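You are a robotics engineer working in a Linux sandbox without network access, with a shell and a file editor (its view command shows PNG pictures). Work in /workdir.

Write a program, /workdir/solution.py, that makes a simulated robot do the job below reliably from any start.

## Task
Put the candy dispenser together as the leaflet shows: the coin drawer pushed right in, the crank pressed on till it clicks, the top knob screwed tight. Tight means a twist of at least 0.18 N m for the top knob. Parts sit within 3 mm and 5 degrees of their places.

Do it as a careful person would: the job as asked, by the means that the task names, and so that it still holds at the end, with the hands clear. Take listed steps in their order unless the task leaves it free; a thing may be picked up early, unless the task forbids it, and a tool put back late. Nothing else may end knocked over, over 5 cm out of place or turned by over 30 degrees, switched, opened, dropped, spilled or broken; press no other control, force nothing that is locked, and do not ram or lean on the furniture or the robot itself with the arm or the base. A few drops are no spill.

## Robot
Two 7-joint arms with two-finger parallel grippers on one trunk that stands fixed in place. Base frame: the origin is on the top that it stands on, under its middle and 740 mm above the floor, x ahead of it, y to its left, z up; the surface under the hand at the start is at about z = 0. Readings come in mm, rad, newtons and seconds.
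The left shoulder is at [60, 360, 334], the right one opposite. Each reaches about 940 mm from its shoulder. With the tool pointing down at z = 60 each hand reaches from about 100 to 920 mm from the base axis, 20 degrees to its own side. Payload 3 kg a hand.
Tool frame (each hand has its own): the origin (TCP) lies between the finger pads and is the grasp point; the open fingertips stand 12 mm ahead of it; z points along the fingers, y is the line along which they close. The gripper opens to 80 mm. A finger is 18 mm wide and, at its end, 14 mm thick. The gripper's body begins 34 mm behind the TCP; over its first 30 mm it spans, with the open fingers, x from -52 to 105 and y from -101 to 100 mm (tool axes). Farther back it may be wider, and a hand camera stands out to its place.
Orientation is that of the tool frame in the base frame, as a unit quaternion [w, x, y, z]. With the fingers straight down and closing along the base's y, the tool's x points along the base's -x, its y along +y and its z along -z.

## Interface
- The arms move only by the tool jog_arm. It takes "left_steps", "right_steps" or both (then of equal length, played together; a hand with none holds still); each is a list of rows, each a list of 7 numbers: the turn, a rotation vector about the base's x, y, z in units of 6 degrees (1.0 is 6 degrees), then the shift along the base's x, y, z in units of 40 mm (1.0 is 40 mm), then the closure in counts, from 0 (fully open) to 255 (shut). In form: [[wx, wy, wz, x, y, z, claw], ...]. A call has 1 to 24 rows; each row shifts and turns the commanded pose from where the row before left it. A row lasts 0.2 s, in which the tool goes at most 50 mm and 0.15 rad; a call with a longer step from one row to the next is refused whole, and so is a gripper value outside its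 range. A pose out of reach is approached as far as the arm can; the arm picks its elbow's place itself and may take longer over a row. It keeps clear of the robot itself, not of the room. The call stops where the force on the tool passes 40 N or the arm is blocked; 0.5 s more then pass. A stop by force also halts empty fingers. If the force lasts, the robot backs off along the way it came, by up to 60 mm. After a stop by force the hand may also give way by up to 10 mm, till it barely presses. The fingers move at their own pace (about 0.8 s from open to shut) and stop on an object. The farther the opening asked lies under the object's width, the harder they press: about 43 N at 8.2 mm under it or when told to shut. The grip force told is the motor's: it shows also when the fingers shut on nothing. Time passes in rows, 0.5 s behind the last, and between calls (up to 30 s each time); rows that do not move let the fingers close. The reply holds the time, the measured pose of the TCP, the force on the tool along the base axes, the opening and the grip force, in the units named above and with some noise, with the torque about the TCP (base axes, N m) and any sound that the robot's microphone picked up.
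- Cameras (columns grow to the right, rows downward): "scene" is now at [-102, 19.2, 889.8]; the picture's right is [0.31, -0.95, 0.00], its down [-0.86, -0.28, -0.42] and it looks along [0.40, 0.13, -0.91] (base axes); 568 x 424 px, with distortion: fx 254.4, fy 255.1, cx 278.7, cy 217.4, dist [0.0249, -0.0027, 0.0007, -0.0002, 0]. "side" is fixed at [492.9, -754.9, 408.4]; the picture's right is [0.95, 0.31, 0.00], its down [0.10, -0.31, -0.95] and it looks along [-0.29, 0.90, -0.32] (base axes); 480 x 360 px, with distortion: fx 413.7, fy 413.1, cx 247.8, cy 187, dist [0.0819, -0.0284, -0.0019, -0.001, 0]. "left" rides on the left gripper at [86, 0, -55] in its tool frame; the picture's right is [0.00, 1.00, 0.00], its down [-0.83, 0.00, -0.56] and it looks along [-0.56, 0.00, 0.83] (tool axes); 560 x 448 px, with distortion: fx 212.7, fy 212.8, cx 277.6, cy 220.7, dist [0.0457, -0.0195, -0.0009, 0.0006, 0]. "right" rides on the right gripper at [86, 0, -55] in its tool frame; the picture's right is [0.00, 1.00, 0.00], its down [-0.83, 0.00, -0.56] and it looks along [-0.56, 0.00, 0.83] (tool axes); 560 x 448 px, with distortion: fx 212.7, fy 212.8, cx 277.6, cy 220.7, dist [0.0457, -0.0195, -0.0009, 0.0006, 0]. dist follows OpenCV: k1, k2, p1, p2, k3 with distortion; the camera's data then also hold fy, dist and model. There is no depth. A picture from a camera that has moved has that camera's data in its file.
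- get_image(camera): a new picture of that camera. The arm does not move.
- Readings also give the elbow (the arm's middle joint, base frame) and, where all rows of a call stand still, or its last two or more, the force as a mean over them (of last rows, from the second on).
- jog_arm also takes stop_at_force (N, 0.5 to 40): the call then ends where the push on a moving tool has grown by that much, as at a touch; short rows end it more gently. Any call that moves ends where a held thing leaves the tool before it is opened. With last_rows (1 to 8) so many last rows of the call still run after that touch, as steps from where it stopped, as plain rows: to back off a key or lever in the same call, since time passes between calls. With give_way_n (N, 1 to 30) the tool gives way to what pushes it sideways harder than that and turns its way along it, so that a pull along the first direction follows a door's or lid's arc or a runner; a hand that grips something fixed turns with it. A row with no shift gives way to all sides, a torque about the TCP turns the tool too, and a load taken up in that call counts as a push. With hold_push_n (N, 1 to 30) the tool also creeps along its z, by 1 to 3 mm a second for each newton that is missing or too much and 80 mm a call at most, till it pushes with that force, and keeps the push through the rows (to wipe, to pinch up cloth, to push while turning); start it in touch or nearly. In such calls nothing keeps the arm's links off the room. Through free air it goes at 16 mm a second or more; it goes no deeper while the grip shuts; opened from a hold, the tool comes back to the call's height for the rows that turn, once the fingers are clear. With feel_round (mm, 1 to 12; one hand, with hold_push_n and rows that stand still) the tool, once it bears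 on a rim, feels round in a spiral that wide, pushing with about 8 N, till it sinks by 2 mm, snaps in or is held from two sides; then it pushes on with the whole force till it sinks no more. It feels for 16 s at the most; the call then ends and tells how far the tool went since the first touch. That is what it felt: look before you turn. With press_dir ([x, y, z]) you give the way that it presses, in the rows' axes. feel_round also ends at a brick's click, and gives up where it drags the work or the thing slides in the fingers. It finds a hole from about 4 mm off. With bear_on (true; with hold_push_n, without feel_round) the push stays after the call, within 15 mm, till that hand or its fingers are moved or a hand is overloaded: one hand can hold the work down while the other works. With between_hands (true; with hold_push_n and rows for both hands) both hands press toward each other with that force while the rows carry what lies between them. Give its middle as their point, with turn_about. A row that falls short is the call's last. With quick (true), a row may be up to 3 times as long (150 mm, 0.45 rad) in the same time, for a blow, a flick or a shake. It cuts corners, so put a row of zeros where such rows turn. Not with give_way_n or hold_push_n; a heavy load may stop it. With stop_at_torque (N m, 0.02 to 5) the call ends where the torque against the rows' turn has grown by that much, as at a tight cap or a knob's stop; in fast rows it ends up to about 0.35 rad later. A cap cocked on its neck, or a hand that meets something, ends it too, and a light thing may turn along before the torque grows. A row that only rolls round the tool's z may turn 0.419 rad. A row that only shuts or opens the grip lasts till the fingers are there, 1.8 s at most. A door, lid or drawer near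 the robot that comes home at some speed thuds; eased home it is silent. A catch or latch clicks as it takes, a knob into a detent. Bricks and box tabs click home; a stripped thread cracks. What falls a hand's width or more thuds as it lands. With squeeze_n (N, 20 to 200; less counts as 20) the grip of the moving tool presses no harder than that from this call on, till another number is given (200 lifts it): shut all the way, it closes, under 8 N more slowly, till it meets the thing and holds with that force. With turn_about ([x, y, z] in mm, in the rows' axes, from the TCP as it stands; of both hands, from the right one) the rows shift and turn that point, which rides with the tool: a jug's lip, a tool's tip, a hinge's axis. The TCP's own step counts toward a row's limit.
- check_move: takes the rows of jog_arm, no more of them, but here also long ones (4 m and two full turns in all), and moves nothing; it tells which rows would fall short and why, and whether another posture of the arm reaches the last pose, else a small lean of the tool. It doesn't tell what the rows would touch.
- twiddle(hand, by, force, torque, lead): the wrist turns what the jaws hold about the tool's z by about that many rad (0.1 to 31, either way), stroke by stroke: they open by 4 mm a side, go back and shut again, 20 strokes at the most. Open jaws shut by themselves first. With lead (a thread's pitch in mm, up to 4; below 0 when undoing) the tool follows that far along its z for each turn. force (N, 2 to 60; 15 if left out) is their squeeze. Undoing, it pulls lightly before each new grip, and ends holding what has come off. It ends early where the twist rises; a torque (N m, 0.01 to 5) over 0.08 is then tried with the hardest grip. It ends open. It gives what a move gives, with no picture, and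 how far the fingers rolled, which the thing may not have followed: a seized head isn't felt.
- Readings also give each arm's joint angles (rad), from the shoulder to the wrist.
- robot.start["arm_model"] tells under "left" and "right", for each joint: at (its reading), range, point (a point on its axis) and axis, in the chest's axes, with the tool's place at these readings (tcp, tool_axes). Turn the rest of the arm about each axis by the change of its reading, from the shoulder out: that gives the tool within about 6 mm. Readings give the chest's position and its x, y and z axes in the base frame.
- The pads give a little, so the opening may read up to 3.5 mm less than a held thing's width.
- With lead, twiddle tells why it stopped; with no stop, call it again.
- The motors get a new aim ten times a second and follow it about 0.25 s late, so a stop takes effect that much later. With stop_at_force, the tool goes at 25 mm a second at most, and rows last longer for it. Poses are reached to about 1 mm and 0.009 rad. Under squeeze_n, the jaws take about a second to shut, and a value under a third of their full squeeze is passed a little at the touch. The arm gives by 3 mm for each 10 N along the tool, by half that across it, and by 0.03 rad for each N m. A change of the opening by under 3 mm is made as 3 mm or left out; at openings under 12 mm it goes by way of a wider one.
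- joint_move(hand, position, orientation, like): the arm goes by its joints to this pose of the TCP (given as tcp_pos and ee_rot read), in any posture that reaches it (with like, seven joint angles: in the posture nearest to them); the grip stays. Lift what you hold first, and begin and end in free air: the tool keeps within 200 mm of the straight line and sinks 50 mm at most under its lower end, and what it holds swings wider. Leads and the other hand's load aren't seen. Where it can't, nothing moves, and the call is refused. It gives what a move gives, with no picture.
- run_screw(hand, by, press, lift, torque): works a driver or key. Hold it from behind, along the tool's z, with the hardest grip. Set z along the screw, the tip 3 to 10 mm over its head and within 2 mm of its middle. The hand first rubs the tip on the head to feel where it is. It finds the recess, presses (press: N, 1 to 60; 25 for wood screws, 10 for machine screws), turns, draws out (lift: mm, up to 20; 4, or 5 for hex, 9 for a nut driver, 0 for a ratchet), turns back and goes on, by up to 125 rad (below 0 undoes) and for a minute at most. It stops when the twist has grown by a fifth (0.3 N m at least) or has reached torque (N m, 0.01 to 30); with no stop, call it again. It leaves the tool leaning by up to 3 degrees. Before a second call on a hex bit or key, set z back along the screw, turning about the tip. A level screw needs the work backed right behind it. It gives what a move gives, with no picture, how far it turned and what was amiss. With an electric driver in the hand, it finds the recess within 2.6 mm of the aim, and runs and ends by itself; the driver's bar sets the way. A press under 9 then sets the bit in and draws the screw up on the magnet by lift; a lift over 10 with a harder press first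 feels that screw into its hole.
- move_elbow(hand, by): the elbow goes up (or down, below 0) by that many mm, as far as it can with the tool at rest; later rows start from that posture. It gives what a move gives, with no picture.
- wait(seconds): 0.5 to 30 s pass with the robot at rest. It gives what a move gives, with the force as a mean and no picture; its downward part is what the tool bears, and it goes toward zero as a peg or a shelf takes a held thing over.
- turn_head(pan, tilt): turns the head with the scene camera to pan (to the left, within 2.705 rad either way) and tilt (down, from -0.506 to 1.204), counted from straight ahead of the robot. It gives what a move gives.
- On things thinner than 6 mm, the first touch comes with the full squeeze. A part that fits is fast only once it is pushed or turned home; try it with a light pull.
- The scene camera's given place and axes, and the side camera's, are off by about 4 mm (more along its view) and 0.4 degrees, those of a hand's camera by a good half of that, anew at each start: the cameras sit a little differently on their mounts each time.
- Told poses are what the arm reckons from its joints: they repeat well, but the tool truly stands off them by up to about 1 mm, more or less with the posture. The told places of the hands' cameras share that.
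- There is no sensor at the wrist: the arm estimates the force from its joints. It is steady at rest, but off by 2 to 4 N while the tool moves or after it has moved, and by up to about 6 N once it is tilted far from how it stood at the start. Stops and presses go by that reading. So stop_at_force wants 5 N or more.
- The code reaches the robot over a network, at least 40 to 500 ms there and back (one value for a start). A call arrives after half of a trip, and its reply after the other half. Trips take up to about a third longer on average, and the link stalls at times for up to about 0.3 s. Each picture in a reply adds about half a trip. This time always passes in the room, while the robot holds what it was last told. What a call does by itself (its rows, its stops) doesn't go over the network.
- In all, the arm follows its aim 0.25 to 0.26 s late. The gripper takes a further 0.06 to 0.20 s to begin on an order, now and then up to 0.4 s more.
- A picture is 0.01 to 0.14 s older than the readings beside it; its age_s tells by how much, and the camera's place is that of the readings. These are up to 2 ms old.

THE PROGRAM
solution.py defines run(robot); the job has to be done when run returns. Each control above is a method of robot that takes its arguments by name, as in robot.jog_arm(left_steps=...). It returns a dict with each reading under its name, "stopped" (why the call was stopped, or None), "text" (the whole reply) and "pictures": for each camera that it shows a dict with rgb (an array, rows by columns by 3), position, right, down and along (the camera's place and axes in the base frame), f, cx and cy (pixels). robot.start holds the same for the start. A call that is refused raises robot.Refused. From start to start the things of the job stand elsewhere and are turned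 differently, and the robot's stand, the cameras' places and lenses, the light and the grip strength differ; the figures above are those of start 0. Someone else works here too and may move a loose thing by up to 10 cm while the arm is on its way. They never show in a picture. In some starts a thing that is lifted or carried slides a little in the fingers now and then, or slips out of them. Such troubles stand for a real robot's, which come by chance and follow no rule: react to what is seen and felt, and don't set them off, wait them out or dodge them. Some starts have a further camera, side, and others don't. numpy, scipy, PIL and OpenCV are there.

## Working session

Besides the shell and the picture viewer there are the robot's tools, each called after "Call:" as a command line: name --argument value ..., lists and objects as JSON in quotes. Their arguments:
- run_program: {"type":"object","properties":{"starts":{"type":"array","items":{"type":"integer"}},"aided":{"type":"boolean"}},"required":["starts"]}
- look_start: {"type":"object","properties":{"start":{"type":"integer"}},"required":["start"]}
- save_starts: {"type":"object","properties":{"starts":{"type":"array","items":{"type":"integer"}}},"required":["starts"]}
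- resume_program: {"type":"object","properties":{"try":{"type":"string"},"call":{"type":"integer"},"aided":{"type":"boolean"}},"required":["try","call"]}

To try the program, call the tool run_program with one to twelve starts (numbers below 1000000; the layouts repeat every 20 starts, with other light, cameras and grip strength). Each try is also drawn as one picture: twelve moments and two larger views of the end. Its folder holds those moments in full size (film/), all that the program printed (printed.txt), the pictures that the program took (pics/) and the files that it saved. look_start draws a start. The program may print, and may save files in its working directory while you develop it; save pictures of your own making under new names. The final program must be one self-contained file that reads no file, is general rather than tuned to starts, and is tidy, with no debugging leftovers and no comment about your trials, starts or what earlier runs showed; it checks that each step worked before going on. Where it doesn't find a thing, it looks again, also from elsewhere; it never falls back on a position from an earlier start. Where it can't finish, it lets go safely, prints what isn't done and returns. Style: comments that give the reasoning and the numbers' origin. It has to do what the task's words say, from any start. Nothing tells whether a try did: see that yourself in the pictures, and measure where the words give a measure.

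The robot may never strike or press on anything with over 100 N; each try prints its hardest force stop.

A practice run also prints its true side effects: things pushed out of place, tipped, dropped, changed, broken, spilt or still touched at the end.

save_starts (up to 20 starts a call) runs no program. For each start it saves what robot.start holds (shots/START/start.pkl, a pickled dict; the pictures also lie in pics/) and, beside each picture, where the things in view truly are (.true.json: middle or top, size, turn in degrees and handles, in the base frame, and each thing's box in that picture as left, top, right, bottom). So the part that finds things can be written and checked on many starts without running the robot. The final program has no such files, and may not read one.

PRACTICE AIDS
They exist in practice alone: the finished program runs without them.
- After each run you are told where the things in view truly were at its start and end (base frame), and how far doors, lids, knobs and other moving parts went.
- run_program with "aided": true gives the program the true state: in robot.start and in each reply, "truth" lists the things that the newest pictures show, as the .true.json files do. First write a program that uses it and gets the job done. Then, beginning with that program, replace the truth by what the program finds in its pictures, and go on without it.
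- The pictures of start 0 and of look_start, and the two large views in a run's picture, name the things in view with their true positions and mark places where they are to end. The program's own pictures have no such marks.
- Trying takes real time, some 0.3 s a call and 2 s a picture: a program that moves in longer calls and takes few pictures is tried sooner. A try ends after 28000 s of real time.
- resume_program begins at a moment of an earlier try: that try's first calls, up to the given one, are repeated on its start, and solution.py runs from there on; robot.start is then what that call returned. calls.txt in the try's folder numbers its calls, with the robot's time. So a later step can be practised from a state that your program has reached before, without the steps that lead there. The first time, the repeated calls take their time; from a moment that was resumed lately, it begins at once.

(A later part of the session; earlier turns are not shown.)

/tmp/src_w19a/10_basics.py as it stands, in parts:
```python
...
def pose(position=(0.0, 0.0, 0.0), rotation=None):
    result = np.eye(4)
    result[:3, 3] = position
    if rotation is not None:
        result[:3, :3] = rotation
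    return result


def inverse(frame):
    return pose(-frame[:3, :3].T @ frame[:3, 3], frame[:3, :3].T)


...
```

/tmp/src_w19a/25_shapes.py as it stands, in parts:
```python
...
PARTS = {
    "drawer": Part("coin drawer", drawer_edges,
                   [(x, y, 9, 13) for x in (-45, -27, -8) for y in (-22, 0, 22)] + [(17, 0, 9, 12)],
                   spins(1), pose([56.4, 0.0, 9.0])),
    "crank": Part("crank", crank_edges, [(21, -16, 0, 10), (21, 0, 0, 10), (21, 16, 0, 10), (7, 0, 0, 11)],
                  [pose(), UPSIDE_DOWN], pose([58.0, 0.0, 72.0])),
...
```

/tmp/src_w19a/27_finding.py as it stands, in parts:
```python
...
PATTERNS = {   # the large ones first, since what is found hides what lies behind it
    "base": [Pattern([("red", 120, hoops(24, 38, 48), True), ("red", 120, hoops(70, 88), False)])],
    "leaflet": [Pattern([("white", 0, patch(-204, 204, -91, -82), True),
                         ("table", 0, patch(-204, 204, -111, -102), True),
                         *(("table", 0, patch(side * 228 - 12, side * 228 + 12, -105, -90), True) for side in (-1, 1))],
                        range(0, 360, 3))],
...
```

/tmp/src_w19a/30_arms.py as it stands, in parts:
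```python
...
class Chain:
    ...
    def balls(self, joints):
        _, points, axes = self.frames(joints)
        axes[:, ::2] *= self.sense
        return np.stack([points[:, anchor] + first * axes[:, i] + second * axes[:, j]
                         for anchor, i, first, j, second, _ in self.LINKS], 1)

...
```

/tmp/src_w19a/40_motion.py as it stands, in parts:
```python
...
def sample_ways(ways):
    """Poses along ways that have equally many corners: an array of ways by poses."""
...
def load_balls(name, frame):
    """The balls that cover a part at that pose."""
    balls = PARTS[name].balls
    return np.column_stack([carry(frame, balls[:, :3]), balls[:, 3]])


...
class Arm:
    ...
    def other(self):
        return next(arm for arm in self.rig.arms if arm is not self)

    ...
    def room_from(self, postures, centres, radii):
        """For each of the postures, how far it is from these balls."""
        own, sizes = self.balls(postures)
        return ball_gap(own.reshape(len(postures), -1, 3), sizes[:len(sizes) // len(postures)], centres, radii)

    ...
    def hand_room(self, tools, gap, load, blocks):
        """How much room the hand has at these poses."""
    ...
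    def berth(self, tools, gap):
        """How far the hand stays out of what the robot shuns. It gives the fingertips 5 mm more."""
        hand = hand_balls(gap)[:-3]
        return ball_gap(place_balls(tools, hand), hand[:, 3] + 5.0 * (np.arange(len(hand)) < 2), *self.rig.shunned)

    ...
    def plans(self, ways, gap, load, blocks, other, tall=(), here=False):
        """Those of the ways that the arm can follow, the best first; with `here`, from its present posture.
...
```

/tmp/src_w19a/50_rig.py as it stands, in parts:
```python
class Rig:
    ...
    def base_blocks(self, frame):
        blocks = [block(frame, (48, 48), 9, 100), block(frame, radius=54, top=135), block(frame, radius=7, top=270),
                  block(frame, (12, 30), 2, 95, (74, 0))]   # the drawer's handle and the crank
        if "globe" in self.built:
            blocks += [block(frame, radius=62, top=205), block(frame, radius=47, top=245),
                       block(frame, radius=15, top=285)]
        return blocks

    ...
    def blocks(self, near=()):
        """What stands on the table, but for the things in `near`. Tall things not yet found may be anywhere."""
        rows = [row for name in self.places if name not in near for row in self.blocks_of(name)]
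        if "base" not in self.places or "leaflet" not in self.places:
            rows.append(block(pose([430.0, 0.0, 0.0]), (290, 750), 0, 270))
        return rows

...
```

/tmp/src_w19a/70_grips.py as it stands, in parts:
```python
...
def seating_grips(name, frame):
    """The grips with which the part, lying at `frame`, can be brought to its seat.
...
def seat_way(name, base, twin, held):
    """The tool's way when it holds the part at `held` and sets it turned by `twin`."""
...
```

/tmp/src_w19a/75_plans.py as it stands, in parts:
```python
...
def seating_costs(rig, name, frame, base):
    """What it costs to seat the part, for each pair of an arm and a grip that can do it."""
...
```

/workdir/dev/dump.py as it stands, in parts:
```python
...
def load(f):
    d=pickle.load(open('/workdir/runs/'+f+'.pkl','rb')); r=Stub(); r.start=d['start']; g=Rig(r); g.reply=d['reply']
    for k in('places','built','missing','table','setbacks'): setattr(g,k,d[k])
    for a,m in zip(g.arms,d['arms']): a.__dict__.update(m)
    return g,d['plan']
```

View /workdir/runs/100_start224/film.png

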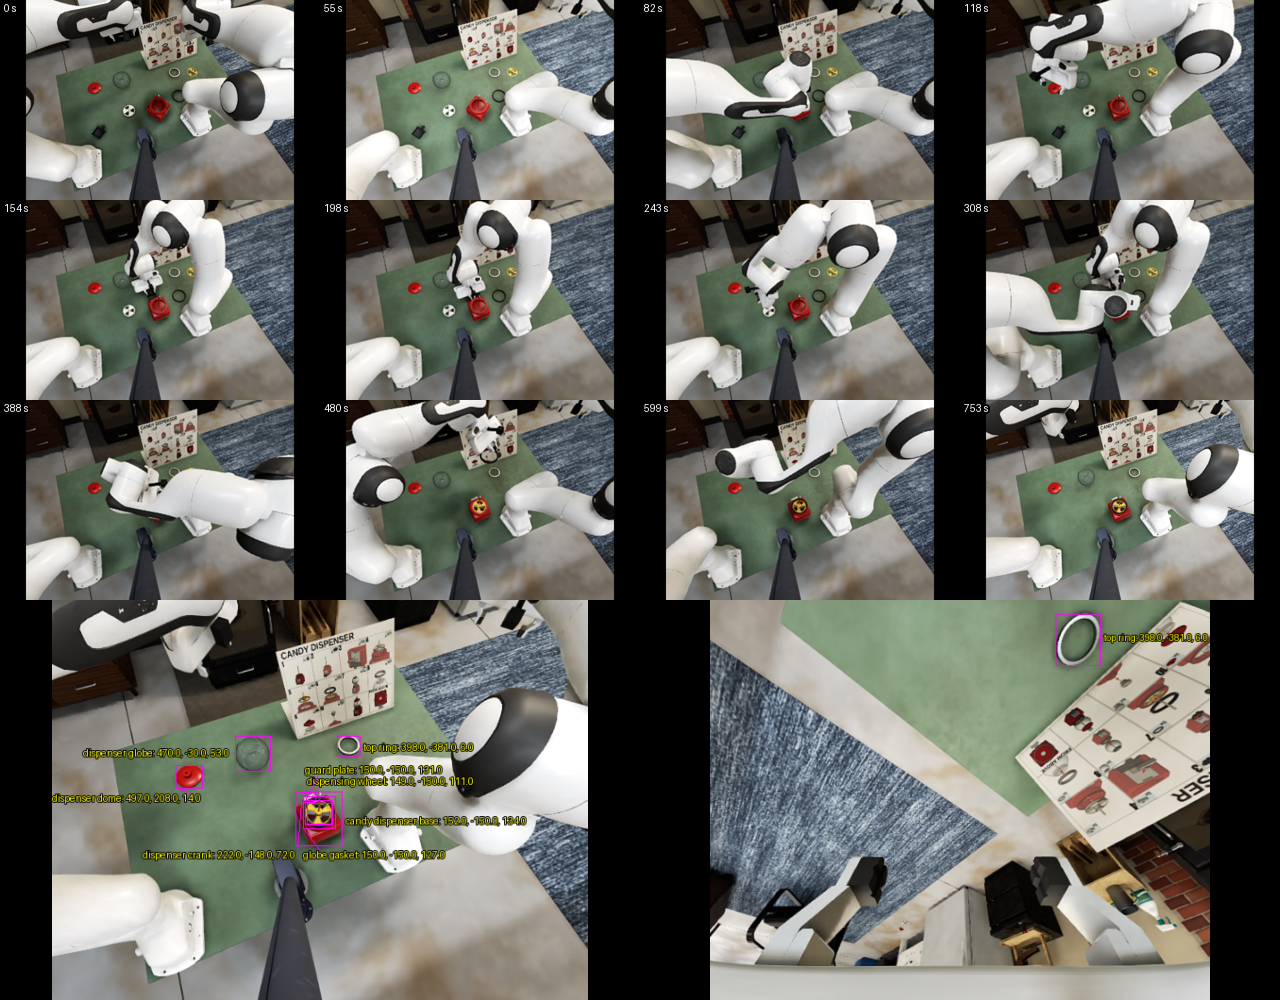

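Call:
run_program --starts '[224,231]' --aided true

```text
start 224: the program ran to its end; ended at 785 s after 440 calls; force stops 0; side effects: none; picture: runs/101_start224/film.png
truly, at the start (base frame, mm): candy dispenser base middle [160.0, -149.0, 134.0], turned 34.0 degrees; dispensing wheel middle [238.0, 32.0, 11.0], turned 132.0 degrees; guard plate middle [354.0, -512.0, 9.0], turned 179.0 degrees; globe gasket middle [210.0, -329.0, 5.0], turned 95.0 degrees; dispenser globe middle [459.0, 7.0, 53.0], turned 1.0 degrees; top ring middle [398.0, -381.0, 6.0], turned 2.0 degrees; dispenser dome middle [497.0, 208.0, 14.0], turned 88.0 degrees; coin drawer middle [177.0, 244.0, 11.0], turned 37.0 degrees; dispenser crank middle [167.0, -604.0, 9.0], turned 148.0 degrees; top knob middle [109.0, -455.0, 13.0], turned -147.0 degrees; leaflet middle [594.0, -420.0, 133.0], turned -90.0 degrees
truly, at the end (base frame, mm): candy dispenser base middle [153.0, -149.0, 134.0], turned 92.0 degrees; dispensing wheel middle [151.0, -150.0, 111.0], turned 91.0 degrees; guard plate middle [151.0, -150.0, 131.0], turned -28.0 degrees; globe gasket middle [151.0, -150.0, 127.0], turned 86.0 degrees; dispenser globe middle [470.0, -31.0, 53.0], turned -74.0 degrees; top ring middle [398.0, -381.0, 6.0], turned 2.0 degrees; dispenser dome middle [497.0, 208.0, 14.0], turned 88.0 degrees; coin drawer middle [194.0, -148.0, 20.0], turned 92.0 degrees; dispenser crank middle [223.0, -147.0, 72.0], turned 92.0 degrees; top knob middle [109.0, -455.0, 13.0], turned -147.0 degrees
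 513/131 v45 SETBACK it is not where it was [d01]
 602/151 v52 SETBACK no arm can get there [d02]
 638/153 v54 SETBACK no arm can get there [d03]
 638/154 v54 SETBACK no arm can get there [d04]
 671/156 v56 SETBACK no arm can get there [d05]
 671/156 v56 SETBACK no arm can get there [d06]
 675/157 v56 SETBACK the left arm did not get where it was sent [d07]
 675/157 v56 SETBACK no arm can get there [d08]
 678/157 v56 SETBACK the left arm did not get where it was sent [d09]
 678/158 v56 SETBACK no arm can get there [d10]
 694/159 v56 SETBACK the left arm did not get where it was sent [d11]
 772/173 v63 SETBACK no arm can get there [d12]
Not done: putting on the globe, putting on the top ring, putting on the dome, putting on the top knob, tightening the knob. It failed because no arm can get there.
 785/173 v63 END

start 231: the program ran to its end; ended at 1688 s after 645 calls; force stops 0; side effects: none; picture: runs/101_start231/film.png
truly, at the start (base frame, mm): candy dispenser base middle [209.0, 220.0, 134.0], turned -2.0 degrees; dispensing wheel middle [133.0, 40.0, 11.0], turned 44.0 degrees; guard plate middle [92.0, -107.0, 9.0], turned 153.0 degrees; globe gasket middle [339.0, -120.0, 5.0], turned 157.0 degrees; dispenser globe middle [486.0, 277.0, 53.0], turned 105.0 degrees; top ring middle [462.0, 20.0, 6.0], turned -45.0 degrees; dispenser dome middle [341.0, 429.0, 14.0], turned 171.0 degrees; coin drawer middle [286.0, 19.0, 11.0], turned -38.0 degrees; dispenser crank middle [342.0, -347.0, 9.0], turned 101.0 degrees; top knob middle [276.0, -269.0, 13.0], turned 50.0 degrees; leaflet middle [563.0, -279.0, 133.0], turned -95.0 degrees
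truly, at the end (base frame, mm): candy dispenser base middle [258.0, 251.0, 134.0], turned 15.0 degrees; dispensing wheel middle [257.0, 254.0, 111.0], turned 16.0 degrees; guard plate middle [257.0, 254.0, 131.0], turned 134.0 degrees; globe gasket middle [257.0, 253.0, 127.0], turned 71.0 degrees; dispenser globe middle [257.0, 252.0, 178.0], turned 83.0 degrees; top ring middle [258.0, 253.0, 229.0], turned -29.0 degrees; dispenser dome middle [258.0, 253.0, 245.0], turned 157.0 degrees; coin drawer middle [269.0, 212.0, 20.0], turned 15.0 degrees; dispenser crank middle [277.0, 184.0, 72.0], turned 15.0 degrees; top knob middle [257.0, 253.0, 271.0], turned 2.0 degrees
 217/111 v11 SETBACK it slipped out of the fingers [d01]
 886/270 v52 SETBACK it slipped out of the fingers [d02]
The candy dispenser is put together.
1688/356 v93 END
```

```bash
cd /workdir && sed -n '/putting on the globe$/,$p' runs/101_start224/log.txt | cut -c1-420; grep -E "station|STEP|take" runs/101_start224/log.txt | head -30 | cut -c1-200; cat dev/dump.py
```

```text
 505/129 v43 STEP putting on the globe
 509/130 v43 take globe left lean 0 cost 0.62
 511/131 v44 find globe 0.55 | true-est [1.  2.  0.5]
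 513/131 v45 lying globe 0.04 383 | true-est [ 20.4 -69.6   0.5]
 513/131 v45 SETBACK it is not where it was [d01]
 519/132 v46 find dome 0.89 | true-est [2. 4. 0.]
 519/132 v46 find globe 0.56 | true-est [1.  6.  0.5]
 563/149 v50 axis 4 0.67 0.13 0.37 [(0.37, 0, 0), (0.25, 170, -5), (0.23, 180, 160), (0.22, 170, 70), (0.22, 170, -55), (0.2, 170, -115)]
 563/149 v50 lies globe 0 0 | true-est [-0.7  0.5  0.5]
 588/151 v50 take globe left lean 0 cost 0.81
 589/151 v51 find globe 0.49 | true-est [0.3 1.5 0.5]
 592/151 v52 lying globe 0.61 390 | true-est [0.4 0.8 0.5]
 602/151 v52 SETBACK no arm can get there [d02]
 612/152 v52 laid globe 0 lean 0 short 0.45 | true-est [-0.6  0.8  0.5]
 620/153 v52 take globe left lean 0 cost 0.60
 621/153 v53 find globe 0.52 | true-est [0.4 1.8 0.5]
 623/153 v54 lying globe 0.59 388 | true-est [0.6 0.8 0.5]
 638/153 v54 SETBACK no arm can get there [d03]
 638/154 v54 SETBACK no arm can get there [d04]
 648/154 v54 laid globe 0 lean 0 short 0.33 | true-est [0.  0.  0.5]
 655/155 v54 take globe left lean 0 cost 0.48
 656/155 v55 find globe 0.51 | true-est [1.  1.  0.5]
 659/155 v56 lying globe 0.70 389 | true-est [0.1 0.2 0.5]
 671/156 v56 SETBACK no arm can get there [d05]
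 671/156 v56 SETBACK no arm can get there [d06]
 675/157 v56 SETBACK the left arm did not get where it was sent [d07]
 675/157 v56 SETBACK no arm can get there [d08]
 678/157 v56 SETBACK the left arm did not get where it was sent [d09]
 678/158 v56 SETBACK no arm can get there [d10]
 686/158 v56 laid globe 0 lean 0 short 0.44 | true-est [ 0.  -1.   0.5]
 694/159 v56 SETBACK the left arm did not get where it was sent [d11]
 704/160 v57 find dome 0.89 | true-est [2. 4. 0.]
 704/160 v57 find globe 0.50 | true-est [2.  2.  0.5]
 738/171 v61 axis 4 0.78 0.20 0.39 [(0.39, 0, 160), (0.24, 170, -60), (0.23, 180, 85), (0.23, 170, 0), (0.22, 170, -110), (0.22, 110, -45)]
 738/171 v61 lies globe 0 0 | true-est [-0.3  0.5  0.5]
 757/172 v61 take globe left lean 0 cost 0.76
 758/172 v62 find globe 0.32 | true-est [ 0.7 -1.5  0.5]
 760/172 v63 lying globe 0.69 392 | true-est [-0.4 -0.6  0.5]
 772/173 v63 SETBACK no arm can get there [d12]
 780/173 v63 laid globe 0 lean 0 short 0.46 | true-est [-0.4 -0.6  0.5]
 785/173 v63 END
   0/  0 v0 STEP looking over the table
  24/ 30 v4 STEP placing the base
  24/ 67 v4 station [ 158.7 -148.1] 0 [] 0.00 2.80
 105/ 82 v7 STEP putting on the coin drawer
 119/ 83 v7 take drawer right lean 45 cost 0.67
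 174/ 85 v13 STEP pushing the drawer home
 195/ 86 v16 STEP putting on the crank
 214/ 98 v16 take crank right lean 42 cost 3.87
 258/105 v18 take crank right lean 52 cost 2.84
 345/113 v23 STEP putting on the dispensing wheel
 352/115 v23 take wheel right lean 47 cost 0.28
 395/118 v29 STEP lining up the dispensing wheel
 399/119 v30 STEP putting on the guard plate
 406/121 v30 take guard right lean 47 cost 0.28
 449/123 v36 STEP lining up the guard plate
 452/124 v37 STEP putting on the globe gasket
 463/126 v37 take gasket left lean 47 cost 0.37
 505/129 v43 STEP putting on the globe
 509/130 v43 take globe left lean 0 cost 0.62
 588/151 v50 take globe left lean 0 cost 0.81
 620/153 v52 take globe left lean 0 cost 0.60
 655/155 v54 take globe left lean 0 cost 0.48
 757/172 v61 take globe left lean 0 cost 0.76
exec(open('/workdir/dev/vis.py').read())
import time
def log(*a,**k): print(*a)
class Stub:
    class Refused(Exception): pass
def load(f):
    d=pickle.load(open('/workdir/runs/'+f+'.pkl','rb')); r=Stub(); r.start=d['start']; g=Rig(r); g.reply=d['reply']
    for k in('places','built','missing','table','setbacks'): setattr(g,k,d[k])
    for a,m in zip(g.arms,d['arms']): a.__dict__.update(m)
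    return g,d['plan']
```

```bash
cd /workdir && cat src/50_rig.py | sed -n '/^class Rig/,$p'; cat src/75_plans.py
```

```text
class Rig:
    """The robot, and what it knows of the table."""

    def __init__(self, robot):
        self.robot, self.reply = robot, robot.start
        self.arms = [Arm(self, hand) for hand in HANDS]
        self.fixed = robot_blocks([arm.chain for arm in self.arms])
        self.shunned = shunned_balls([arm.chain for arm in self.arms])
        self.table = None   # the corners of its top
        self.places = {}    # the poses of the base, the leaflet and the loose parts
        self.built = []     # the parts that have been put on the base
        self.missing = {}   # things that must be found anew, should a step fail, and where to look first
        self.ruled_out = []   # the places at which a close look did not show what is being sought
        self.sounds = ""
        self.setbacks = 0   # in the present step
        self.random = np.random.default_rng(0)

    def call(self, name, **arguments):
        self.reply = getattr(self.robot, name)(**arguments)
        self.sounds += " ".join(line for line in self.reply["text"].splitlines() if line.startswith("heard"))
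        for arm in self.arms:
            told = f"{arm.name} hand): the held thing left" in self.reply["text"]
            if arm.holds and (told or arm.gap < arm.width / 2):
                self.missing[arm.holds], arm.holds = arm.tool[:3, 3], None
                raise Trouble("it slipped out of the fingers")

    def clicked(self):
        return "snap" in self.sounds or "click" in self.sounds

    def picture(self, camera):
        return self.robot.get_image(camera=camera)["pictures"][camera]

    def on_table(self, points, margin):
        return depth_within(self.table, points) > margin

    def base_blocks(self, frame):
        blocks = [block(frame, (48, 48), 9, 100), block(frame, radius=54, top=135), block(frame, radius=7, top=270),
                  block(frame, (12, 30), 2, 95, (74, 0))]   # the drawer's handle and the crank
        if "globe" in self.built:
            blocks += [block(frame, radius=62, top=205), block(frame, radius=47, top=245),
                       block(frame, radius=15, top=285)]
        return blocks

    def blocks_of(self, name):
        frame = self.places[name]
        if name == "base":
            return self.base_blocks(frame)
        if name == "leaflet":   # 420 x 193 x 265 mm; its face leans back from its front edge
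            steps = (0, 16, 32, 53, 106, 159, 212, 265)
            return [block(frame, (210, 96.5 - 0.264 * low), 0, high, (0, 0.264 * low))
                    for low, high in zip(steps, steps[1:])]
        balls = load_balls(name, frame)
        if name == "crank":
            return [block(pose([x, y, 0.0]), radius=size, top=z + size) for x, y, z, size in balls]
        middle = (balls[:, :2].min(0) + balls[:, :2].max(0)) / 2
        radius = (np.linalg.norm(balls[:, :2] - middle, axis=1) + balls[:, 3]).max()
        return [block(pose([*middle, 0.0]), radius=radius, top=(balls[:, 2] + balls[:, 3]).max())]

    def cover_of(self, name):
        """The blocks that blank a thing out of the maps. Of a ring it is the wall only: a part may fall into it.

        That wall and the leaflet's foot look like the crank's bar, so they are blanked to above where that is sought.
        """
        frame = self.places[name]
        if name in WALLS:
            return [block(frame @ twin, radius=4, top=38, middle=(WALLS[name], 0)) for twin in spins(24)]
        return self.blocks_of(name) + [block(frame, (210, 96.5), 2, 38)] * (name == "leaflet")

    def blocks(self, near=()):
        """What stands on the table, but for the things in `near`. Tall things not yet found may be anywhere."""
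        rows = [row for name in self.places if name not in near for row in self.blocks_of(name)]
        if "base" not in self.places or "leaflet" not in self.places:
            rows.append(block(pose([430.0, 0.0, 0.0]), (290, 750), 0, 270))
        return rows

    @contextlib.contextmanager
    def supposing(self, gone, **places):
        """For planning as if the things `gone` were not there, and others at these places."""
        present = self.places
        self.places = {name: frame for name, frame in present.items() if name not in gone} | places
        try:
            yield
        finally:
            self.places = present

    def plans(self, ways, arms=None, **options):
        """Plans for either arm, the best first. The other arm is taken to get out of the way as far as it can."""
        found = []
        for arm in arms or self.arms:
            shoulder = arm.other.chain.points[1]
            for plan in arm.plans(ways, other=(shoulder[None], np.array([75.0])), **options):
                centres, radii = arm.balls(plan.path)
                near = np.linalg.norm(centres - shoulder, axis=1) < radii + 230.0
                room = arm.other.room_from(arm.other.parkings, centres[near], radii[near]).max() if near.any() else 99.0
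                plan.cost += max(55.0 - room, 0.0) ** 2 / 200.0
                found += [plan] * bool(room > 37.0)   # what check_move asks for beside the other shoulder
        return sorted(found, key=lambda plan: plan.cost)

    def make_room(self, arm, path):
        """Get the other arm out of the way of these postures; tells whether it is."""
        other, swept = arm.other, arm.balls(path)
        if other.room_from(other.joints[None], *swept)[0] < 60.0 and other.aloft:
            rooms = other.room_from(other.parkings, *swept)
            for k in np.argsort(5 * np.abs(other.parkings - other.joints).max(1) - np.minimum(rooms, 60.0))[:3]:
                if rooms[k] > 15.0 and other.travel(other.parkings[k]):
                    break
        return other.room_from(other.joints[None], *swept)[0] > 15.0

    def bring(self, arm, goal):
        """Bring an arm to a posture, if need be after the other has made room for its swing."""
        swing = arm.joints + np.linspace(0.0, 1.0, 12)[:, None] * (goal - arm.joints)
        return arm.travel(goal) or (self.make_room(arm, swing) and arm.travel(goal))

    def begin(self, plans):
        """Bring an arm to the beginning of the best of the plans that can be carried out.

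        After a setback the choice is shaken up, so that the same thing is not tried over and over.
        """
        plans = sorted(plans, key=lambda plan: plan.cost + 0.7 * self.setbacks * self.random.random())
        for plan in itertools.islice((plan for plan in plans if not plan.arm.is_barred(plan.path)), 10):
            arm = plan.arm
            if self.make_room(arm, plan.path) and self.bring(arm, plan.path[0]):
                if not arm.holds:
                    arm.grip(plan.gap)
                if arm.can_follow(plan.way):
                    return plan
            log("barred", plan.arm.name, plan.way[-1][:3, 3], plan.path[0], dump=plan)  #DBG
            arm.barred.append(plan.path[-1])
        raise Trouble("no arm can get there")

    def park(self, arm):
        return any(arm.travel(arm.parkings[k]) for k in np.argsort(np.abs(arm.parkings - arm.joints).max(1))[:3])


# ---------------------------------------------------------------------------
# Choosing the arm, the grip and, where need be, a better place for a part
# ---------------------------------------------------------------------------

def grouped(grips):
    """The grips that come with the same opening, so that they can be planned together."""
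    return [[grip for grip in grips if grip.opening == opening] for opening in {grip.opening for grip in grips}]


def pick_plans(rig, name, frame, grips, arms=None, sunk=0.0):
    """Plans that come down on the part at `frame`, the best first. Each tells its grip.

    To lay a part down, the fingers may be `sunk` mm too low: it then drops by that much.
    """
    twins = [pose()] if name == "crank" else PARTS[name].twins
    if name in THREADED and is_overturned(name, frame):   # a grip on the rim is as good anywhere
        twins = spins(24)
    found = []
    for group in grouped(grips):
        offers = [(way, grip) for grip in group for twin in twins
                  for way in pick_ways(name, frame @ twin, inverse(grip.tool))
                  if finger_height(way[-1], grip.opening) > -sunk]
        for plan in rig.plans([way for way, _ in offers], arms, gap=group[0].opening, load=NO_LOAD,
                              blocks=rig.blocks((name,))):
            plan.grip = offers[plan.index][1]
            plan.cost += plan.grip.cost + max(-finger_height(plan.way[-1], plan.grip.opening), 0.0)
            found.append(plan)
    return sorted(found, key=lambda plan: plan.cost)


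def grasping_plans(rig, name, enough=0.0):
    """Plans that get hold of the part in any way. Further leans are tried till one costs less than `enough`."""
    frame, found = rig.places[name], []
    for leans in ((0,), (-27, -14, 15, 30, 42, 51), (-32, -21, -7, 7, 22, 36, 46)):
        found += pick_plans(rig, name, frame, fetching_grips(name, frame, leans))
        if found and min(plan.cost for plan in found) < (enough if len(leans) == 1 else 4.0):
            break
    return sorted(found, key=lambda plan: plan.cost)


def holding_plans(rig, work, base):
    """Plans for the other arm to take the rod while the arm of `work` is on the last stretch of its way."""
    worker = work.arm.balls(work.path[-3:])
    ways = [[overhead(tool @ pose(-60.0 * UP)), tool @ pose(-60.0 * UP), tool]
            for tool in rod_tools(base, (-25, 0, 30))]
    return work.arm.other.plans(ways, ROD_OPENING, NO_LOAD, rig.blocks(("base", "crank")), worker,
                                rig.base_blocks(base))


def seat_plans(rig, name, base, held, width, arms=None):
    """Plans that bring the part, held at `held`, to its seat. Each tells how the part is turned there."""
    twins = PARTS[name].twins
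    found = rig.plans([seat_way(name, base, twin, held) for twin in twins], arms, gap=width + 16.0,
                      load=load_balls(name, held), blocks=rig.blocks((name, "base")), tall=rig.base_blocks(base))
    for plan in found:
        plan.twin = twins[plan.index]
    if name == "crank":
        found = [plan for arm in rig.arms for plan in [plan for plan in found if plan.arm is arm][:3]]
        for plan in found:
            plan.cost += min((hold.cost for hold in holding_plans(rig, plan, base)), default=math.inf)
        found = sorted((plan for plan in found if plan.cost < math.inf), key=lambda plan: plan.cost)
    return found


def seating_costs(rig, name, frame, base):
    """What it costs to seat the part, for each pair of an arm and a grip that can do it."""
    costs = {}
    for grip in seating_grips(name, frame):
        for plan in seat_plans(rig, name, base, inverse(grip.tool), grip.width)[::-1]:
            costs[plan.arm, grip] = plan.cost
    return costs


def direct_plans(rig, name, frame, costs):
    """Plans that pick the part up at `frame` such that it can be seated without a change of grip."""
    found = []
    for arm in rig.arms:
        for plan in pick_plans(rig, name, frame, [grip for user, grip in costs if user is arm], [arm]):
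            plan.cost += costs[arm, plan.grip]
            found.append(plan)
    return sorted(found, key=lambda plan: plan.cost)


def forecourt(base):
    """The room that the hand and the wrist need before the base's front."""
    return block(base, (150, 150), 0, 30.0, (210, 0))


def free_spots(rig, name, near, base, reserved=()):
    """Places with room round them, within easy reach, not far off and well within the table's edge, the best first."""
    spots = np.array([(x, y, 0.0) for x in range(170, 620, 30) for y in range(-540, 541, 30)])
    spots = spots[rig.on_table(spots, 90.0)]
    blocks = rig.blocks((name,)) + rig.fixed + list(reserved) + [forecourt(base)] * ("crank" not in rig.built)
    size = np.max(np.linalg.norm(PARTS[name].balls[:, :2], axis=1) + PARTS[name].balls[:, 3])
    for_part = room_left(spots[:, None] + 5 * UP, np.array([size]), blocks)
    for_hand = room_left(spots[:, None] + 90 * UP, np.zeros(1), blocks, enough=190.0)
    reach = np.min([np.linalg.norm((spots - arm.chain.points[1])[:, :2], axis=1) for arm in rig.arms], 0)
    merit = (np.minimum(for_part, 50.0) + 0.6 * np.minimum(for_hand, 190.0) - 0.5 * np.maximum(400.0 - reach, 0.0)
             + 0.3 * np.minimum(depth_within(rig.table, spots), 220.0)
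             - 0.08 * np.linalg.norm(spots[:, :2] - near[:2], axis=1))
    chosen = []
    for k in np.argsort(-merit):
        if for_part[k] > 18.0 and all(np.linalg.norm(spots[k] - spot) > 65.0 for spot in chosen):
            chosen.append(spots[k])
    return chosen[:14]


def turns_on_table(name, frame, spot):
    """The poses in which the part can be laid down at that spot: as it lies now but turned, or else more upright.

    The hand can turn a thing by some 80 degrees between two places on the table. So the globe and the knob go from
    their tops to their sides first; and the small parts, let go 4 mm up and leaning a little, settle by themselves.
    A flat part can be turned further and stood on its edge: from under 77 degrees, it falls on its underside.
    """
    headings = np.arange(6) * 60 * DEG
    if not is_askew(name, frame):
        return [shifted(twin @ resting(frame), spot) for twin in spins(12 if name in ("drawer", "crank") else 1)]
    if is_overturned(name, frame):
        rise = (14.0 if name in DISCS else 4.0) * UP   # what the hand needs to clear the table
        return [shifted(grounded(name, spot, spin(heading) @ turn(-71 * DEG * ASIDE)), rise) for heading in headings]
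    if name == "globe":
        return [pose(spot)] + [tipped_globe(spot, heading, tilt * DEG) for heading in headings for tilt in (63, 84)]
    as_now = [shifted(twin @ resting(frame), spot) for twin in spins(4)]
    if name == "knob":
        slant = turn((105 if tilt_of(frame) > 135 * DEG else 18) * DEG * ASIDE)
        return [shifted(grounded(name, spot, spin(heading) @ slant), 4.0 * UP) for heading in headings] + as_now
    if name == "crank":
        rest = shifted(PATTERNS[name][0].rest, 4.0 * UP)
        return [pose(spot, spin(heading)) @ rest @ twin for heading in headings for twin in PARTS[name].twins] + as_now
    return turns_on_table(name, pose(), spot)


def fetch_plans(rig, name, base, reserved):
    """Plans that pick the part up to lay it where a direct plan works, or at least better. Each tells that pose."""
    frame, picks, askew = rig.places[name], {}, is_askew(name, rig.places[name])
    costs = seating_costs(rig, name, PATTERNS[name][0].rest if askew else frame, base)
    for plan in grasping_plans(rig, name) if costs or askew else []:
        picks.setdefault((plan.arm, plan.grip), plan)
    picks = [plan for arm in rig.arms
             for plan in [plan for plan in picks.values() if plan.arm is arm][:12 if askew else 4]]
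    found = []
    for tried, spot in enumerate(free_spots(rig, name, frame[:3, 3], base, reserved) if picks else []):
        for goal in turns_on_table(name, frame, spot):
            if name == "globe" and is_askew(name, goal):   # from there it has yet to be stood up by its neck
                onward = [6.0 + tilt_of(goal) + plan.cost
                          for plan in pick_plans(rig, name, goal, round_grips(name, (42,)))]
            elif is_askew(name, goal) or not costs:   # it is only being righted, or brought to where it can be
                onward = [6.0 * (askew and lie_alike(name, goal, frame))]
            else:
                onward = [plan.cost for plan in direct_plans(rig, name, goal, costs)]
            for pick in picks if onward else []:
                for plan in pick_plans(rig, name, goal, [pick.grip], [pick.arm], 4.0)[:1]:
                    option = copy.copy(pick)
                    option.goal, option.cost = goal, pick.cost + plan.cost + onward[0]
                    found.append(option)
        enough = min(pick.cost for pick in picks) + 1.0 + 0.7 * tried
        if found and (tried > 4 or min(plan.cost for plan in found) < enough):
            break
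    return sorted(found, key=lambda plan: plan.cost)
```

View /workdir/runs/100_start231/film.png

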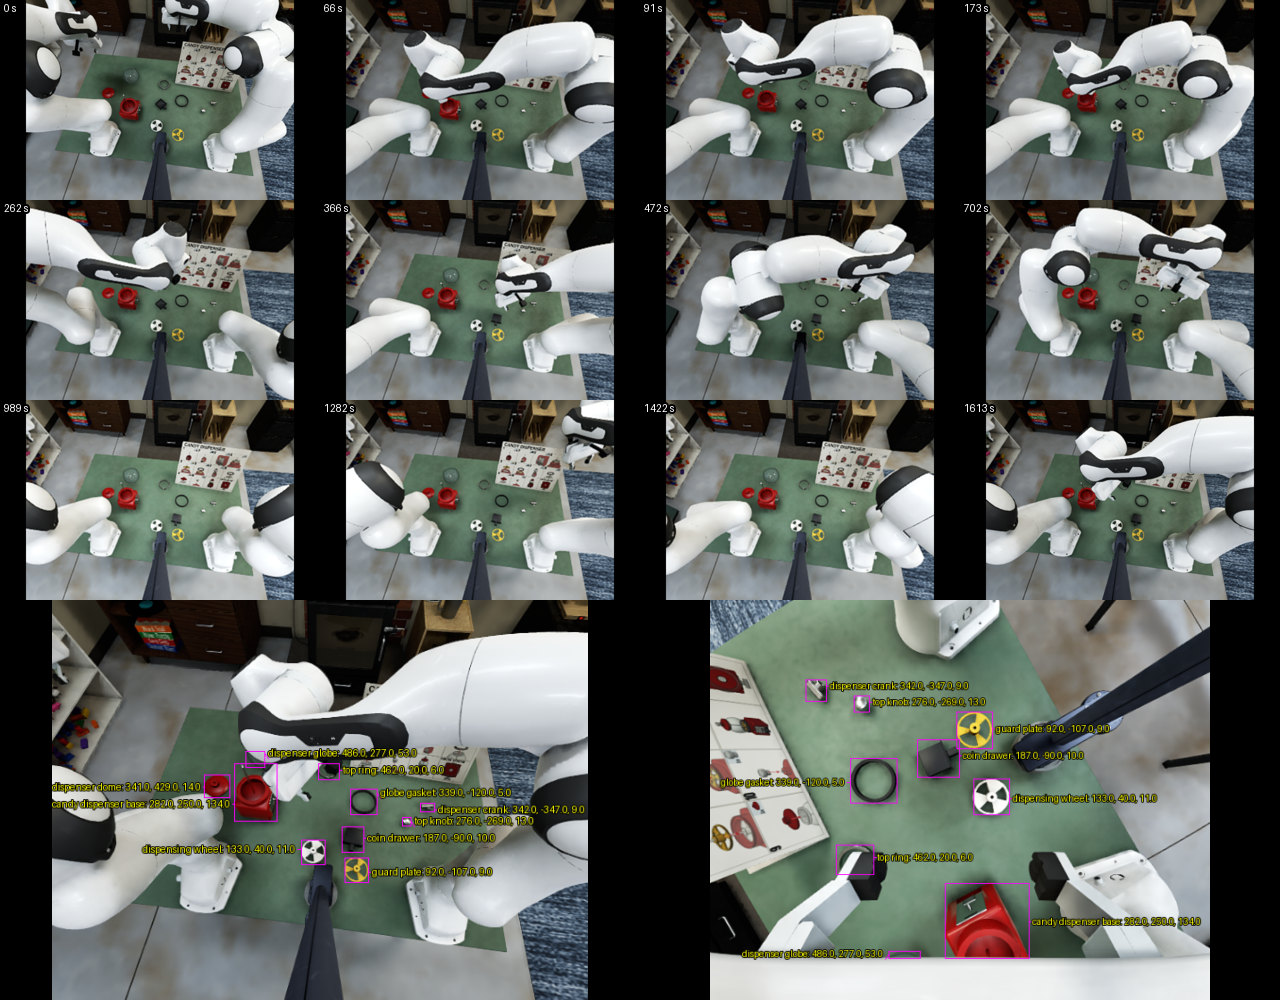

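```bash
cd /workdir && cat > /tmp/a.py <<'E'
exec(open('dev/dump.py').read())
g,_=load('101_start224/d02')
arm=g.arms[0]; base=g.places['base']; print(base[:3,3],arm.holds,arm.held,arm.gap)
for held,w in ((arm.held,arm.gap),(inverse(seating_grips('globe',pose())[0].tool),seating_grips('globe',pose())[0].width)):
    print(held[:3,3],w)
    ways=[seat_way('globe',base,t,held) for t in PARTS['globe'].twins]
    for a in g.arms:
        sh=a.other.chain.points[1]
        poses=sample_ways(ways); load_=load_balls('globe',held); blocks=g.blocks(('globe','base'))
        print(a.name,'hand',a.hand_room(poses,w+16,load_,blocks).min(1),'berth',a.berth(poses,w+16).min(1))
        for plan in a.plans(ways,other=(sh[None],np.array([75.])),gap=w+16,load=load_,blocks=blocks,tall=g.base_blocks(base)):
            c,r=a.balls(plan.path); near=np.linalg.norm(c-sh,axis=1)<r+230
            print('  ',plan.index,round(plan.cost,2),a.other.room_from(a.other.parkings,c[near],r[near]).max() if near.any() else 99)
for n in PARTS:
    print(n,{(a.name):round(c,2) for (a,gr),c in sorted(seating_costs(g,n,PATTERNS[n][0].rest,base).items(),key=lambda kv:-kv[1])})
E
python3 /tmp/a.py; grep -v '#DBG' src/77_station.py; sed -n '/^def seat_way/,$p' src/70_grips.py; awk '$1>668 && $1<697' runs/101_start224/full.txt | cut -c1-330
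```

```text
[ 149.68 -151.63    0.  ] globe [[  1.     0.     0.    -0.45]
 [  0.    -1.     0.     0.  ]
 [  0.     0.    -1.   112.  ]
 [  0.     0.     0.     1.  ]] 66.4
[ -0.45   0.   112.  ] 66.4
left hand [44.   43.47 48.74 58.97 69.67 66.78 54.26 45.91 42.97 45.91 54.26 61.21 71.47 85.69 72.91 59.74 55.56 56.06 64.19 80.27 80.66 66.36 59.37 50.25] berth [58.75 74.16 93.28 96.2  96.07 95.74 97.16 85.14 67.27 54.05 47.64 49.3  58.7  74.09 65.42 53.78 50.12 50.56 57.68 72.02 67.21 54.01 47.63 49.33]
   5 0.07 6.955135684487566
   11 0.08 17.846678686445898
   4 0.08 13.872823158748211
   5 0.09 6.955757783982044
   12 0.1 34.170758898221635
   3 0.1 14.82724503999119
   11 0.11 17.856706530331394
   3 0.12 14.830427664386995
   12 0.13 34.188192173400424
   6 0.13 0.1597133390262897
   4 0.14 13.878471012394066
   10 0.14 6.563159536178233
   6 0.15 0.15973793397710523
   10 0.18 6.57170380034421
   13 0.2 23.906076722050457
   22 0.2 -2.60456077675655
   22 0.21 -2.605774597646821
   21 0.22 5.310280106282249
   21 0.23 5.313797240292189
   22 0.24 -2.605056341717493
   20 0.25 14.543407374412325
   20 0.26 14.54548973375475
   21 0.26 5.325542970245891
   19 0.27 30.669024245707746
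   19 0.28 30.67131667765024
   22 0.33 -2.5481593407509635
   13 0.34 23.92014380228403
   20 0.34 14.562077740447606
   18 0.39 28.521158713857034
   23 0.4 -5.387852006813553
   2 0.41 4.81975963223001
   23 0.41 -5.390526838415305
   6 0.41 0.1639572000648215
   2 0.42 4.823597378662605
   18 0.43 28.48606673518273
   23 0.45 -5.415986890289908
   17 0.49 10.776810587175632
   19 0.49 30.778536232044033
   7 0.5 -11.666899867381098
   9 0.5 -0.14834871994306553
   7 0.52 -11.666627110514547
   9 0.56 -0.14741225938940516
   3 0.59 14.855960214890182
   7 0.61 -11.66382374071052
   9 0.64 -0.148009289626593
   8 0.7 -8.928041987758895
   20 0.72 14.573650945827623
   8 0.73 -8.927717469827748
   0 0.74 -11.345779278646127
   0 0.75 -11.343420415082356
   1 0.76 -5.9742605341552135
   13 0.77 23.909118777732076
   1 0.77 -5.970557251795491
   0 0.79 -11.302572975154824
   8 0.79 -8.92574040119424
   0 0.86 -11.339643827237019
   18 1.03 28.496056148840836
   2 1.11 4.91743227955596
   23 1.12 -5.523836823598181
   16 1.7 11.97387145682221
   14 1.77 27.233742784306813
   19 1.84 30.836565517077617
   9 2.07 -0.1435064546000362
   14 2.16 27.23997018957354
   17 2.54 10.742789456565717
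right hand [44.   43.47 48.74 58.97 69.67 66.78 54.26 45.91 42.97 45.91 54.26 61.21 71.47 85.69 72.91 59.74 55.56 56.06 64.19 80.27 80.66 66.36 59.37 50.25] berth [58.75 74.16 93.28 96.2  96.07 95.74 97.16 85.14 67.27 54.05 47.64 49.3  58.7  74.09 65.42 53.78 50.12 50.56 57.68 72.02 67.21 54.01 47.63 49.33]
[  0.    0.  111.7] 66.0
left hand [44.02 43.49 48.77 59.01 69.7  66.82 54.3  45.94 42.99 45.92 54.25 61.23 71.49 85.69 72.92 59.75 55.57 56.07 64.2  80.27 80.69 66.38 59.38 50.25] berth [58.61 74.02 93.14 96.1  95.97 95.64 97.06 85.   67.13 53.91 47.51 49.19 58.61 74.02 65.19 53.54 49.88 50.32 57.45 71.8  67.13 53.91 47.51 49.19]
   5 0.07 6.661778556458664
   11 0.08 17.88627966018298
   4 0.08 13.578431861907283
   5 0.09 6.662397655824684
   12 0.1 34.18605936790304
   3 0.1 14.532019382034598
   11 0.12 17.897655628411812
   3 0.12 14.535199621943995
   12 0.13 34.20304635488692
   6 0.13 -0.13523796700697943
   4 0.14 13.58406956926364
   10 0.14 6.586974693094675
   6 0.15 -0.1352133494233172
   10 0.18 6.595959832687342
   13 0.2 23.868042424915444
   22 0.2 -2.58726756765423
   22 0.21 -2.588506014403528
   21 0.22 5.329437780038532
   21 0.23 5.333173315082533
   22 0.24 -2.5878247255995674
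   20 0.25 14.580124632989566
   3 0.25 14.533986726458004
   20 0.26 14.58220638936892
   19 0.27 30.68639355264824
   19 0.28 30.688695712066675
   21 0.32 5.358552554119171
   22 0.33 -2.531232431536445
   20 0.34 14.59525095848997
   13 0.35 23.88234648141615
   18 0.39 28.483331906328004
   23 0.4 -5.306250789723428
   2 0.41 4.525127528126568
   23 0.41 -5.3089496215036505
   6 0.42 -0.1309940973747743
   2 0.42 4.528952875347578
   18 0.43 28.44909798605687
   19 0.49 30.793269704035325
   17 0.49 10.735552757903108
   7 0.49 -11.844176184734458
   9 0.5 -0.10667347396722704
   7 0.52 -11.843901875640178
   9 0.56 -0.1057356224537287
   3 0.59 14.5605150003748
   7 0.61 -11.841088227991115
   9 0.64 -0.10633112716836735
   5 0.69 6.6640331225307605
   8 0.7 -8.997436633961733
   20 0.72 14.610494013333707
   8 0.73 -8.997110326545588
   0 0.74 -11.544379153772674
   0 0.75 -11.542045533263313
   1 0.75 -6.242217203735002
   1 0.77 -6.238525688039537
   13 0.78 23.871414481070715
   0 0.79 -11.501406478460915
   8 0.79 -8.995124092480559
   0 0.86 -11.54070002823537
   18 1.03 28.459089812052653
   2 1.08 4.6214028462052354
   1 1.16 -6.128066837522091
   23 1.2 -5.443611392319632
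   16 1.71 12.110992345825409
   14 1.79 27.194181687915645
   19 1.85 30.857590451191513
   14 2.19 27.200311959579352
   17 2.54 10.702249678248194
right hand [44.02 43.49 48.77 59.01 69.7  66.82 54.3  45.94 42.99 45.92 54.25 61.23 71.49 85.69 72.92 59.75 55.57 56.07 64.2  80.27 80.69 66.38 59.38 50.25] berth [58.61 74.02 93.14 96.1  95.97 95.64 97.06 85.   67.13 53.91 47.51 49.19 58.61 74.02 65.19 53.54 49.88 50.32 57.45 71.8  67.13 53.91 47.51 49.19]
drawer {'right': 0.09, 'left': 0.07}
crank {'right': 2.33}
wheel {'right': 0.26, 'left': np.float64(0.45)}
guard {'right': 0.26, 'left': np.float64(0.26)}
gasket {'left': np.float64(0.1), 'right': 0.28}
globe {}
ring {}
dome {}
knob {}


# ---------------------------------------------------------------------------
# Where the base is worked on
# ---------------------------------------------------------------------------

BASE_RADIUS = 80.0      # to its corners
CLOSE_TO_BASE = 230.0   # from its middle: the base is in the way of a hand that picks something up there
BASE_LIFT = 8.0         # it is carried so low that a slip does no harm


class Station:
    """A pose for the base, and the parts that must be moved out of the way first."""

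    def __init__(self, frame, hindering, cost):
        self.frame, self.hindering, self.cost = frame, hindering, cost

    def reserved(self, rig):
        """The room that the base needs there and on its way."""
        way = [between(rig.places["base"], self.frame, share) for share in np.linspace(0.0, 1.0, 8)]
        return [block(frame, radius=BASE_RADIUS + 10.0, top=30.0) for frame in way] + rig.base_blocks(self.frame)


def picking_cost(rig, name):
    """What it costs to get hold of the part at all. Mostly an upright hand will do."""
    return min((plan.cost for plan in grasping_plans(rig, name, enough=1.5)), default=math.inf)


def working_cost(rig, base, hindering=()):
    """How awkward the work is with the base at that pose; infinite if some of it cannot be done."""
    present, cost = rig.places, 0.0
    with rig.supposing(hindering, base=base):
        # The gasket goes deepest down the rod and the globe is the bulkiest: where they can be seated, all can.
        for name in ("drawer", "crank", "gasket", "globe"):
            if name in present and cost < math.inf:
                cost += min(seating_costs(rig, name, present[name], base).values(), default=math.inf)
        for name, frame in rig.places.items():
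            if name in PARTS and apart(frame, base)[0] < CLOSE_TO_BASE and cost < math.inf:
                cost += 0.3 * picking_cost(rig, name)
    return cost


def stations(rig):
    """Stations at which a hand can get before the base's front, the most promising first."""
    present = rig.places["base"][:3, 3]
    spots = np.array([present] + [(x, y, 0.0) for x in range(210, 600, 25) for y in range(-500, 501, 25)])
    spots = spots[rig.on_table(spots, 130.0) & (np.linalg.norm(spots - present, axis=1) < 420.0)]
    ways = present + np.linspace(0.0, 1.0, 16)[:, None] * (spots[:, None] - present)
    frames = np.array([[shifted(twin, spot) for twin in spins(24)] for spot in spots])
    held = inverse(seating_grips("drawer", None)[0].tool)
    tools, load = frames @ route("drawer")[1] @ inverse(held), load_balls("drawer", held)

    def in_the_way(blocks, of_hand=True):
        room = room_left(ways[:, :, None], np.array([BASE_RADIUS]), blocks)
        # The base may stand close to a thing where it is, so long as it moves away from it.
        blocked = (room < np.minimum(room[:, :1] - 1.0, 10.0)).any(1) | (room[:, -1] < 15.0)
        return blocked[:, None] | (of_hand & (rig.arms[0].hand_room(tools, 32.0, load, blocks) < 8.0))

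    fixed = rig.blocks(("base", *PARTS))
    costs = np.where(in_the_way(fixed + rig.fixed) | ~rig.on_table(tools[..., :3, 3], 20.0), math.inf,
                     np.linalg.norm(spots - present, axis=1)[:, None] / 200.0)
    hinders = {name: in_the_way(rig.blocks_of(name), name != "drawer") for name in rig.places if name in PARTS}
    for name, hindered in hinders.items():   # the globe is best left alone: it is bulky, and rolls
        costs[hindered] += (6.0 if name == "globe" else 2.0) + 0.3 * picking_cost(rig, name)
    order = [k for k in zip(*np.unravel_index(np.argsort(costs, None), costs.shape)) if costs[k] < math.inf]
    found = {}
    for first in range(0, len(order), 300):
        batch = order[first:first + 300]
        if len(found) > 60 and costs[batch[0]] > sorted(found.values())[30]:
            break
        for plan in rig.plans([[tools[k]] for k in batch], gap=32.0, load=load, blocks=fixed):
            found.setdefault(batch[plan.index], costs[batch[plan.index]] + 3.0 * plan.cost)
    return [Station(frames[k], [name for name in hinders if hinders[name][k]], costs[k])
            for k in sorted(found, key=found.get)]


def carrying_plans(rig, goal):
    """Plans that take the base by its rod and set it down at `goal`."""
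    present, ways = rig.places["base"], []
    for tool in rod_tools(present, (0,)):
        end = goal @ inverse(present) @ tool
        ways.append([overhead(tool), tool, shifted(tool, BASE_LIFT * UP), shifted(end, BASE_LIFT * UP),
                     end, overhead(end)])
    return rig.plans(ways, gap=ROD_OPENING, load=NO_LOAD, blocks=rig.blocks(("base",)))


def best_station(rig, content):
    """The best station; None if the work costs less than `content` where the base is, or nothing is better."""
    least, best, tried = working_cost(rig, rig.places["base"]), None, []
    for station in stations(rig) if least > content else []:
        if any(np.all(np.less(apart(station.frame, other), (40.0, 0.3))) for other in tried):
            continue
        tried.append(station.frame)
        plans = carrying_plans(rig, station.frame)
        cost = station.cost + plans[0].cost + working_cost(rig, station.frame, station.hindering) if plans else math.inf
        if cost + 1.0 < least:
            least, best = cost + 1.0, station
        if least < 5.0 + 0.6 * len(tried):
            break
    if least == math.inf:
        raise Trouble("there is no place for the base at which the hands can work")
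    return best
def seat_way(name, base, twin, held):
    """The tool's way when it holds the part at `held` and sets it turned by `twin`."""
    tools = [base @ stop @ twin @ inverse(held) for stop in route(name)]
    load = load_balls(name, held)
    if name in ("drawer", "crank"):   # the drawer hides the base from above, unless it is tipped aside
        lookout = tools[0] @ pose(rotation=turn(-32 * DEG * ASIDE * (name == "drawer")))
        return [overhead(lookout, load), overhead(tools[0], load), *tools]
    tools = lookouts(tools[0], base) + tools
    return [overhead(tools[0], load), *tools]
671.4 v56 jog_arm left 16 rows d=[ -0.3   1.  334.3] claw 255  | pos [470.1, -29.0, 445.9] F [1.2, -0.7, -1.0] M [-0.02, -0.1, 0.17] gap 66.8 | 
675.1 v56 joint_move left   | pos [470.8, -29.9, 445.0] F [-0.8, -1.5, -1.0] M [0.03, -0.15, 0.0] gap 66.8 | 
677.6 v56 joint_move left   | pos [470.1, -30.6, 445.7] F [0.4, -0.8, -0.7] M [0.05, 0.05, 0.01] gap 66.8 | 
679.9 v56 joint_move left   | pos [470.7, -29.9, 445.4] F [-0.3, -1.5, -1.6] M [-0.01, -0.17, 0.13] gap 66.8 | 
681.9 v56 jog_arm left 7 rows d=[  -0.9   -0.3 -269. ] claw 255  | pos [469.6, -29.8, 175.8] F [0.1, -0.3, 0.8] M [-0.02, -0.15, -0.05] gap 66.8 | 
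683.5 v56 jog_arm left 5 rows d=[  0.2  -0.4 -37.9] claw 255  | pos [469.7, -30.2, 138.7] F [0.5, 0.2, -0.6] M [-0.09, -0.1, 0.01] gap 66.8 | 
686.4 v56 jog_arm left 12 rows d=[  0.1   0.  -26.8] claw 255 {'stop_at_force': 8.0} | pos [469.7, -30.3, 111.8] F [1.3, 0.4, -0.8] M [-0.17, 0.03, 0.2] gap 66.8 | 
687.4 v56 jog_arm left 1 rows d=[0. 0. 0.] claw 0  | pos [469.7, -30.4, 111.9] F [1.4, 0.4, 0.5] M [-0.18, 0.06, 0.16] gap 79.8 | 
691.1 v56 jog_arm left 16 rows d=[  1.    0.5 333.5] claw 0  | pos [470.6, -29.5, 445.9] F [-0.8, -0.7, -0.8] M [0.06, -0.11, 0.25] gap 79.8 | 
694.0 v56 joint_move left   | pos [470.5, -29.6, 445.6] F [-0.1, -1.3, -0.6] M [-0.04, 0.0, 0.09] gap 79.8 | 
696.5 v56 joint_move left   | pos [522.9, 388.0, 473.5] F [1.0, -1.2, 0.3] M [0.01, 0.08, 0.15] gap 79.8 | 
```

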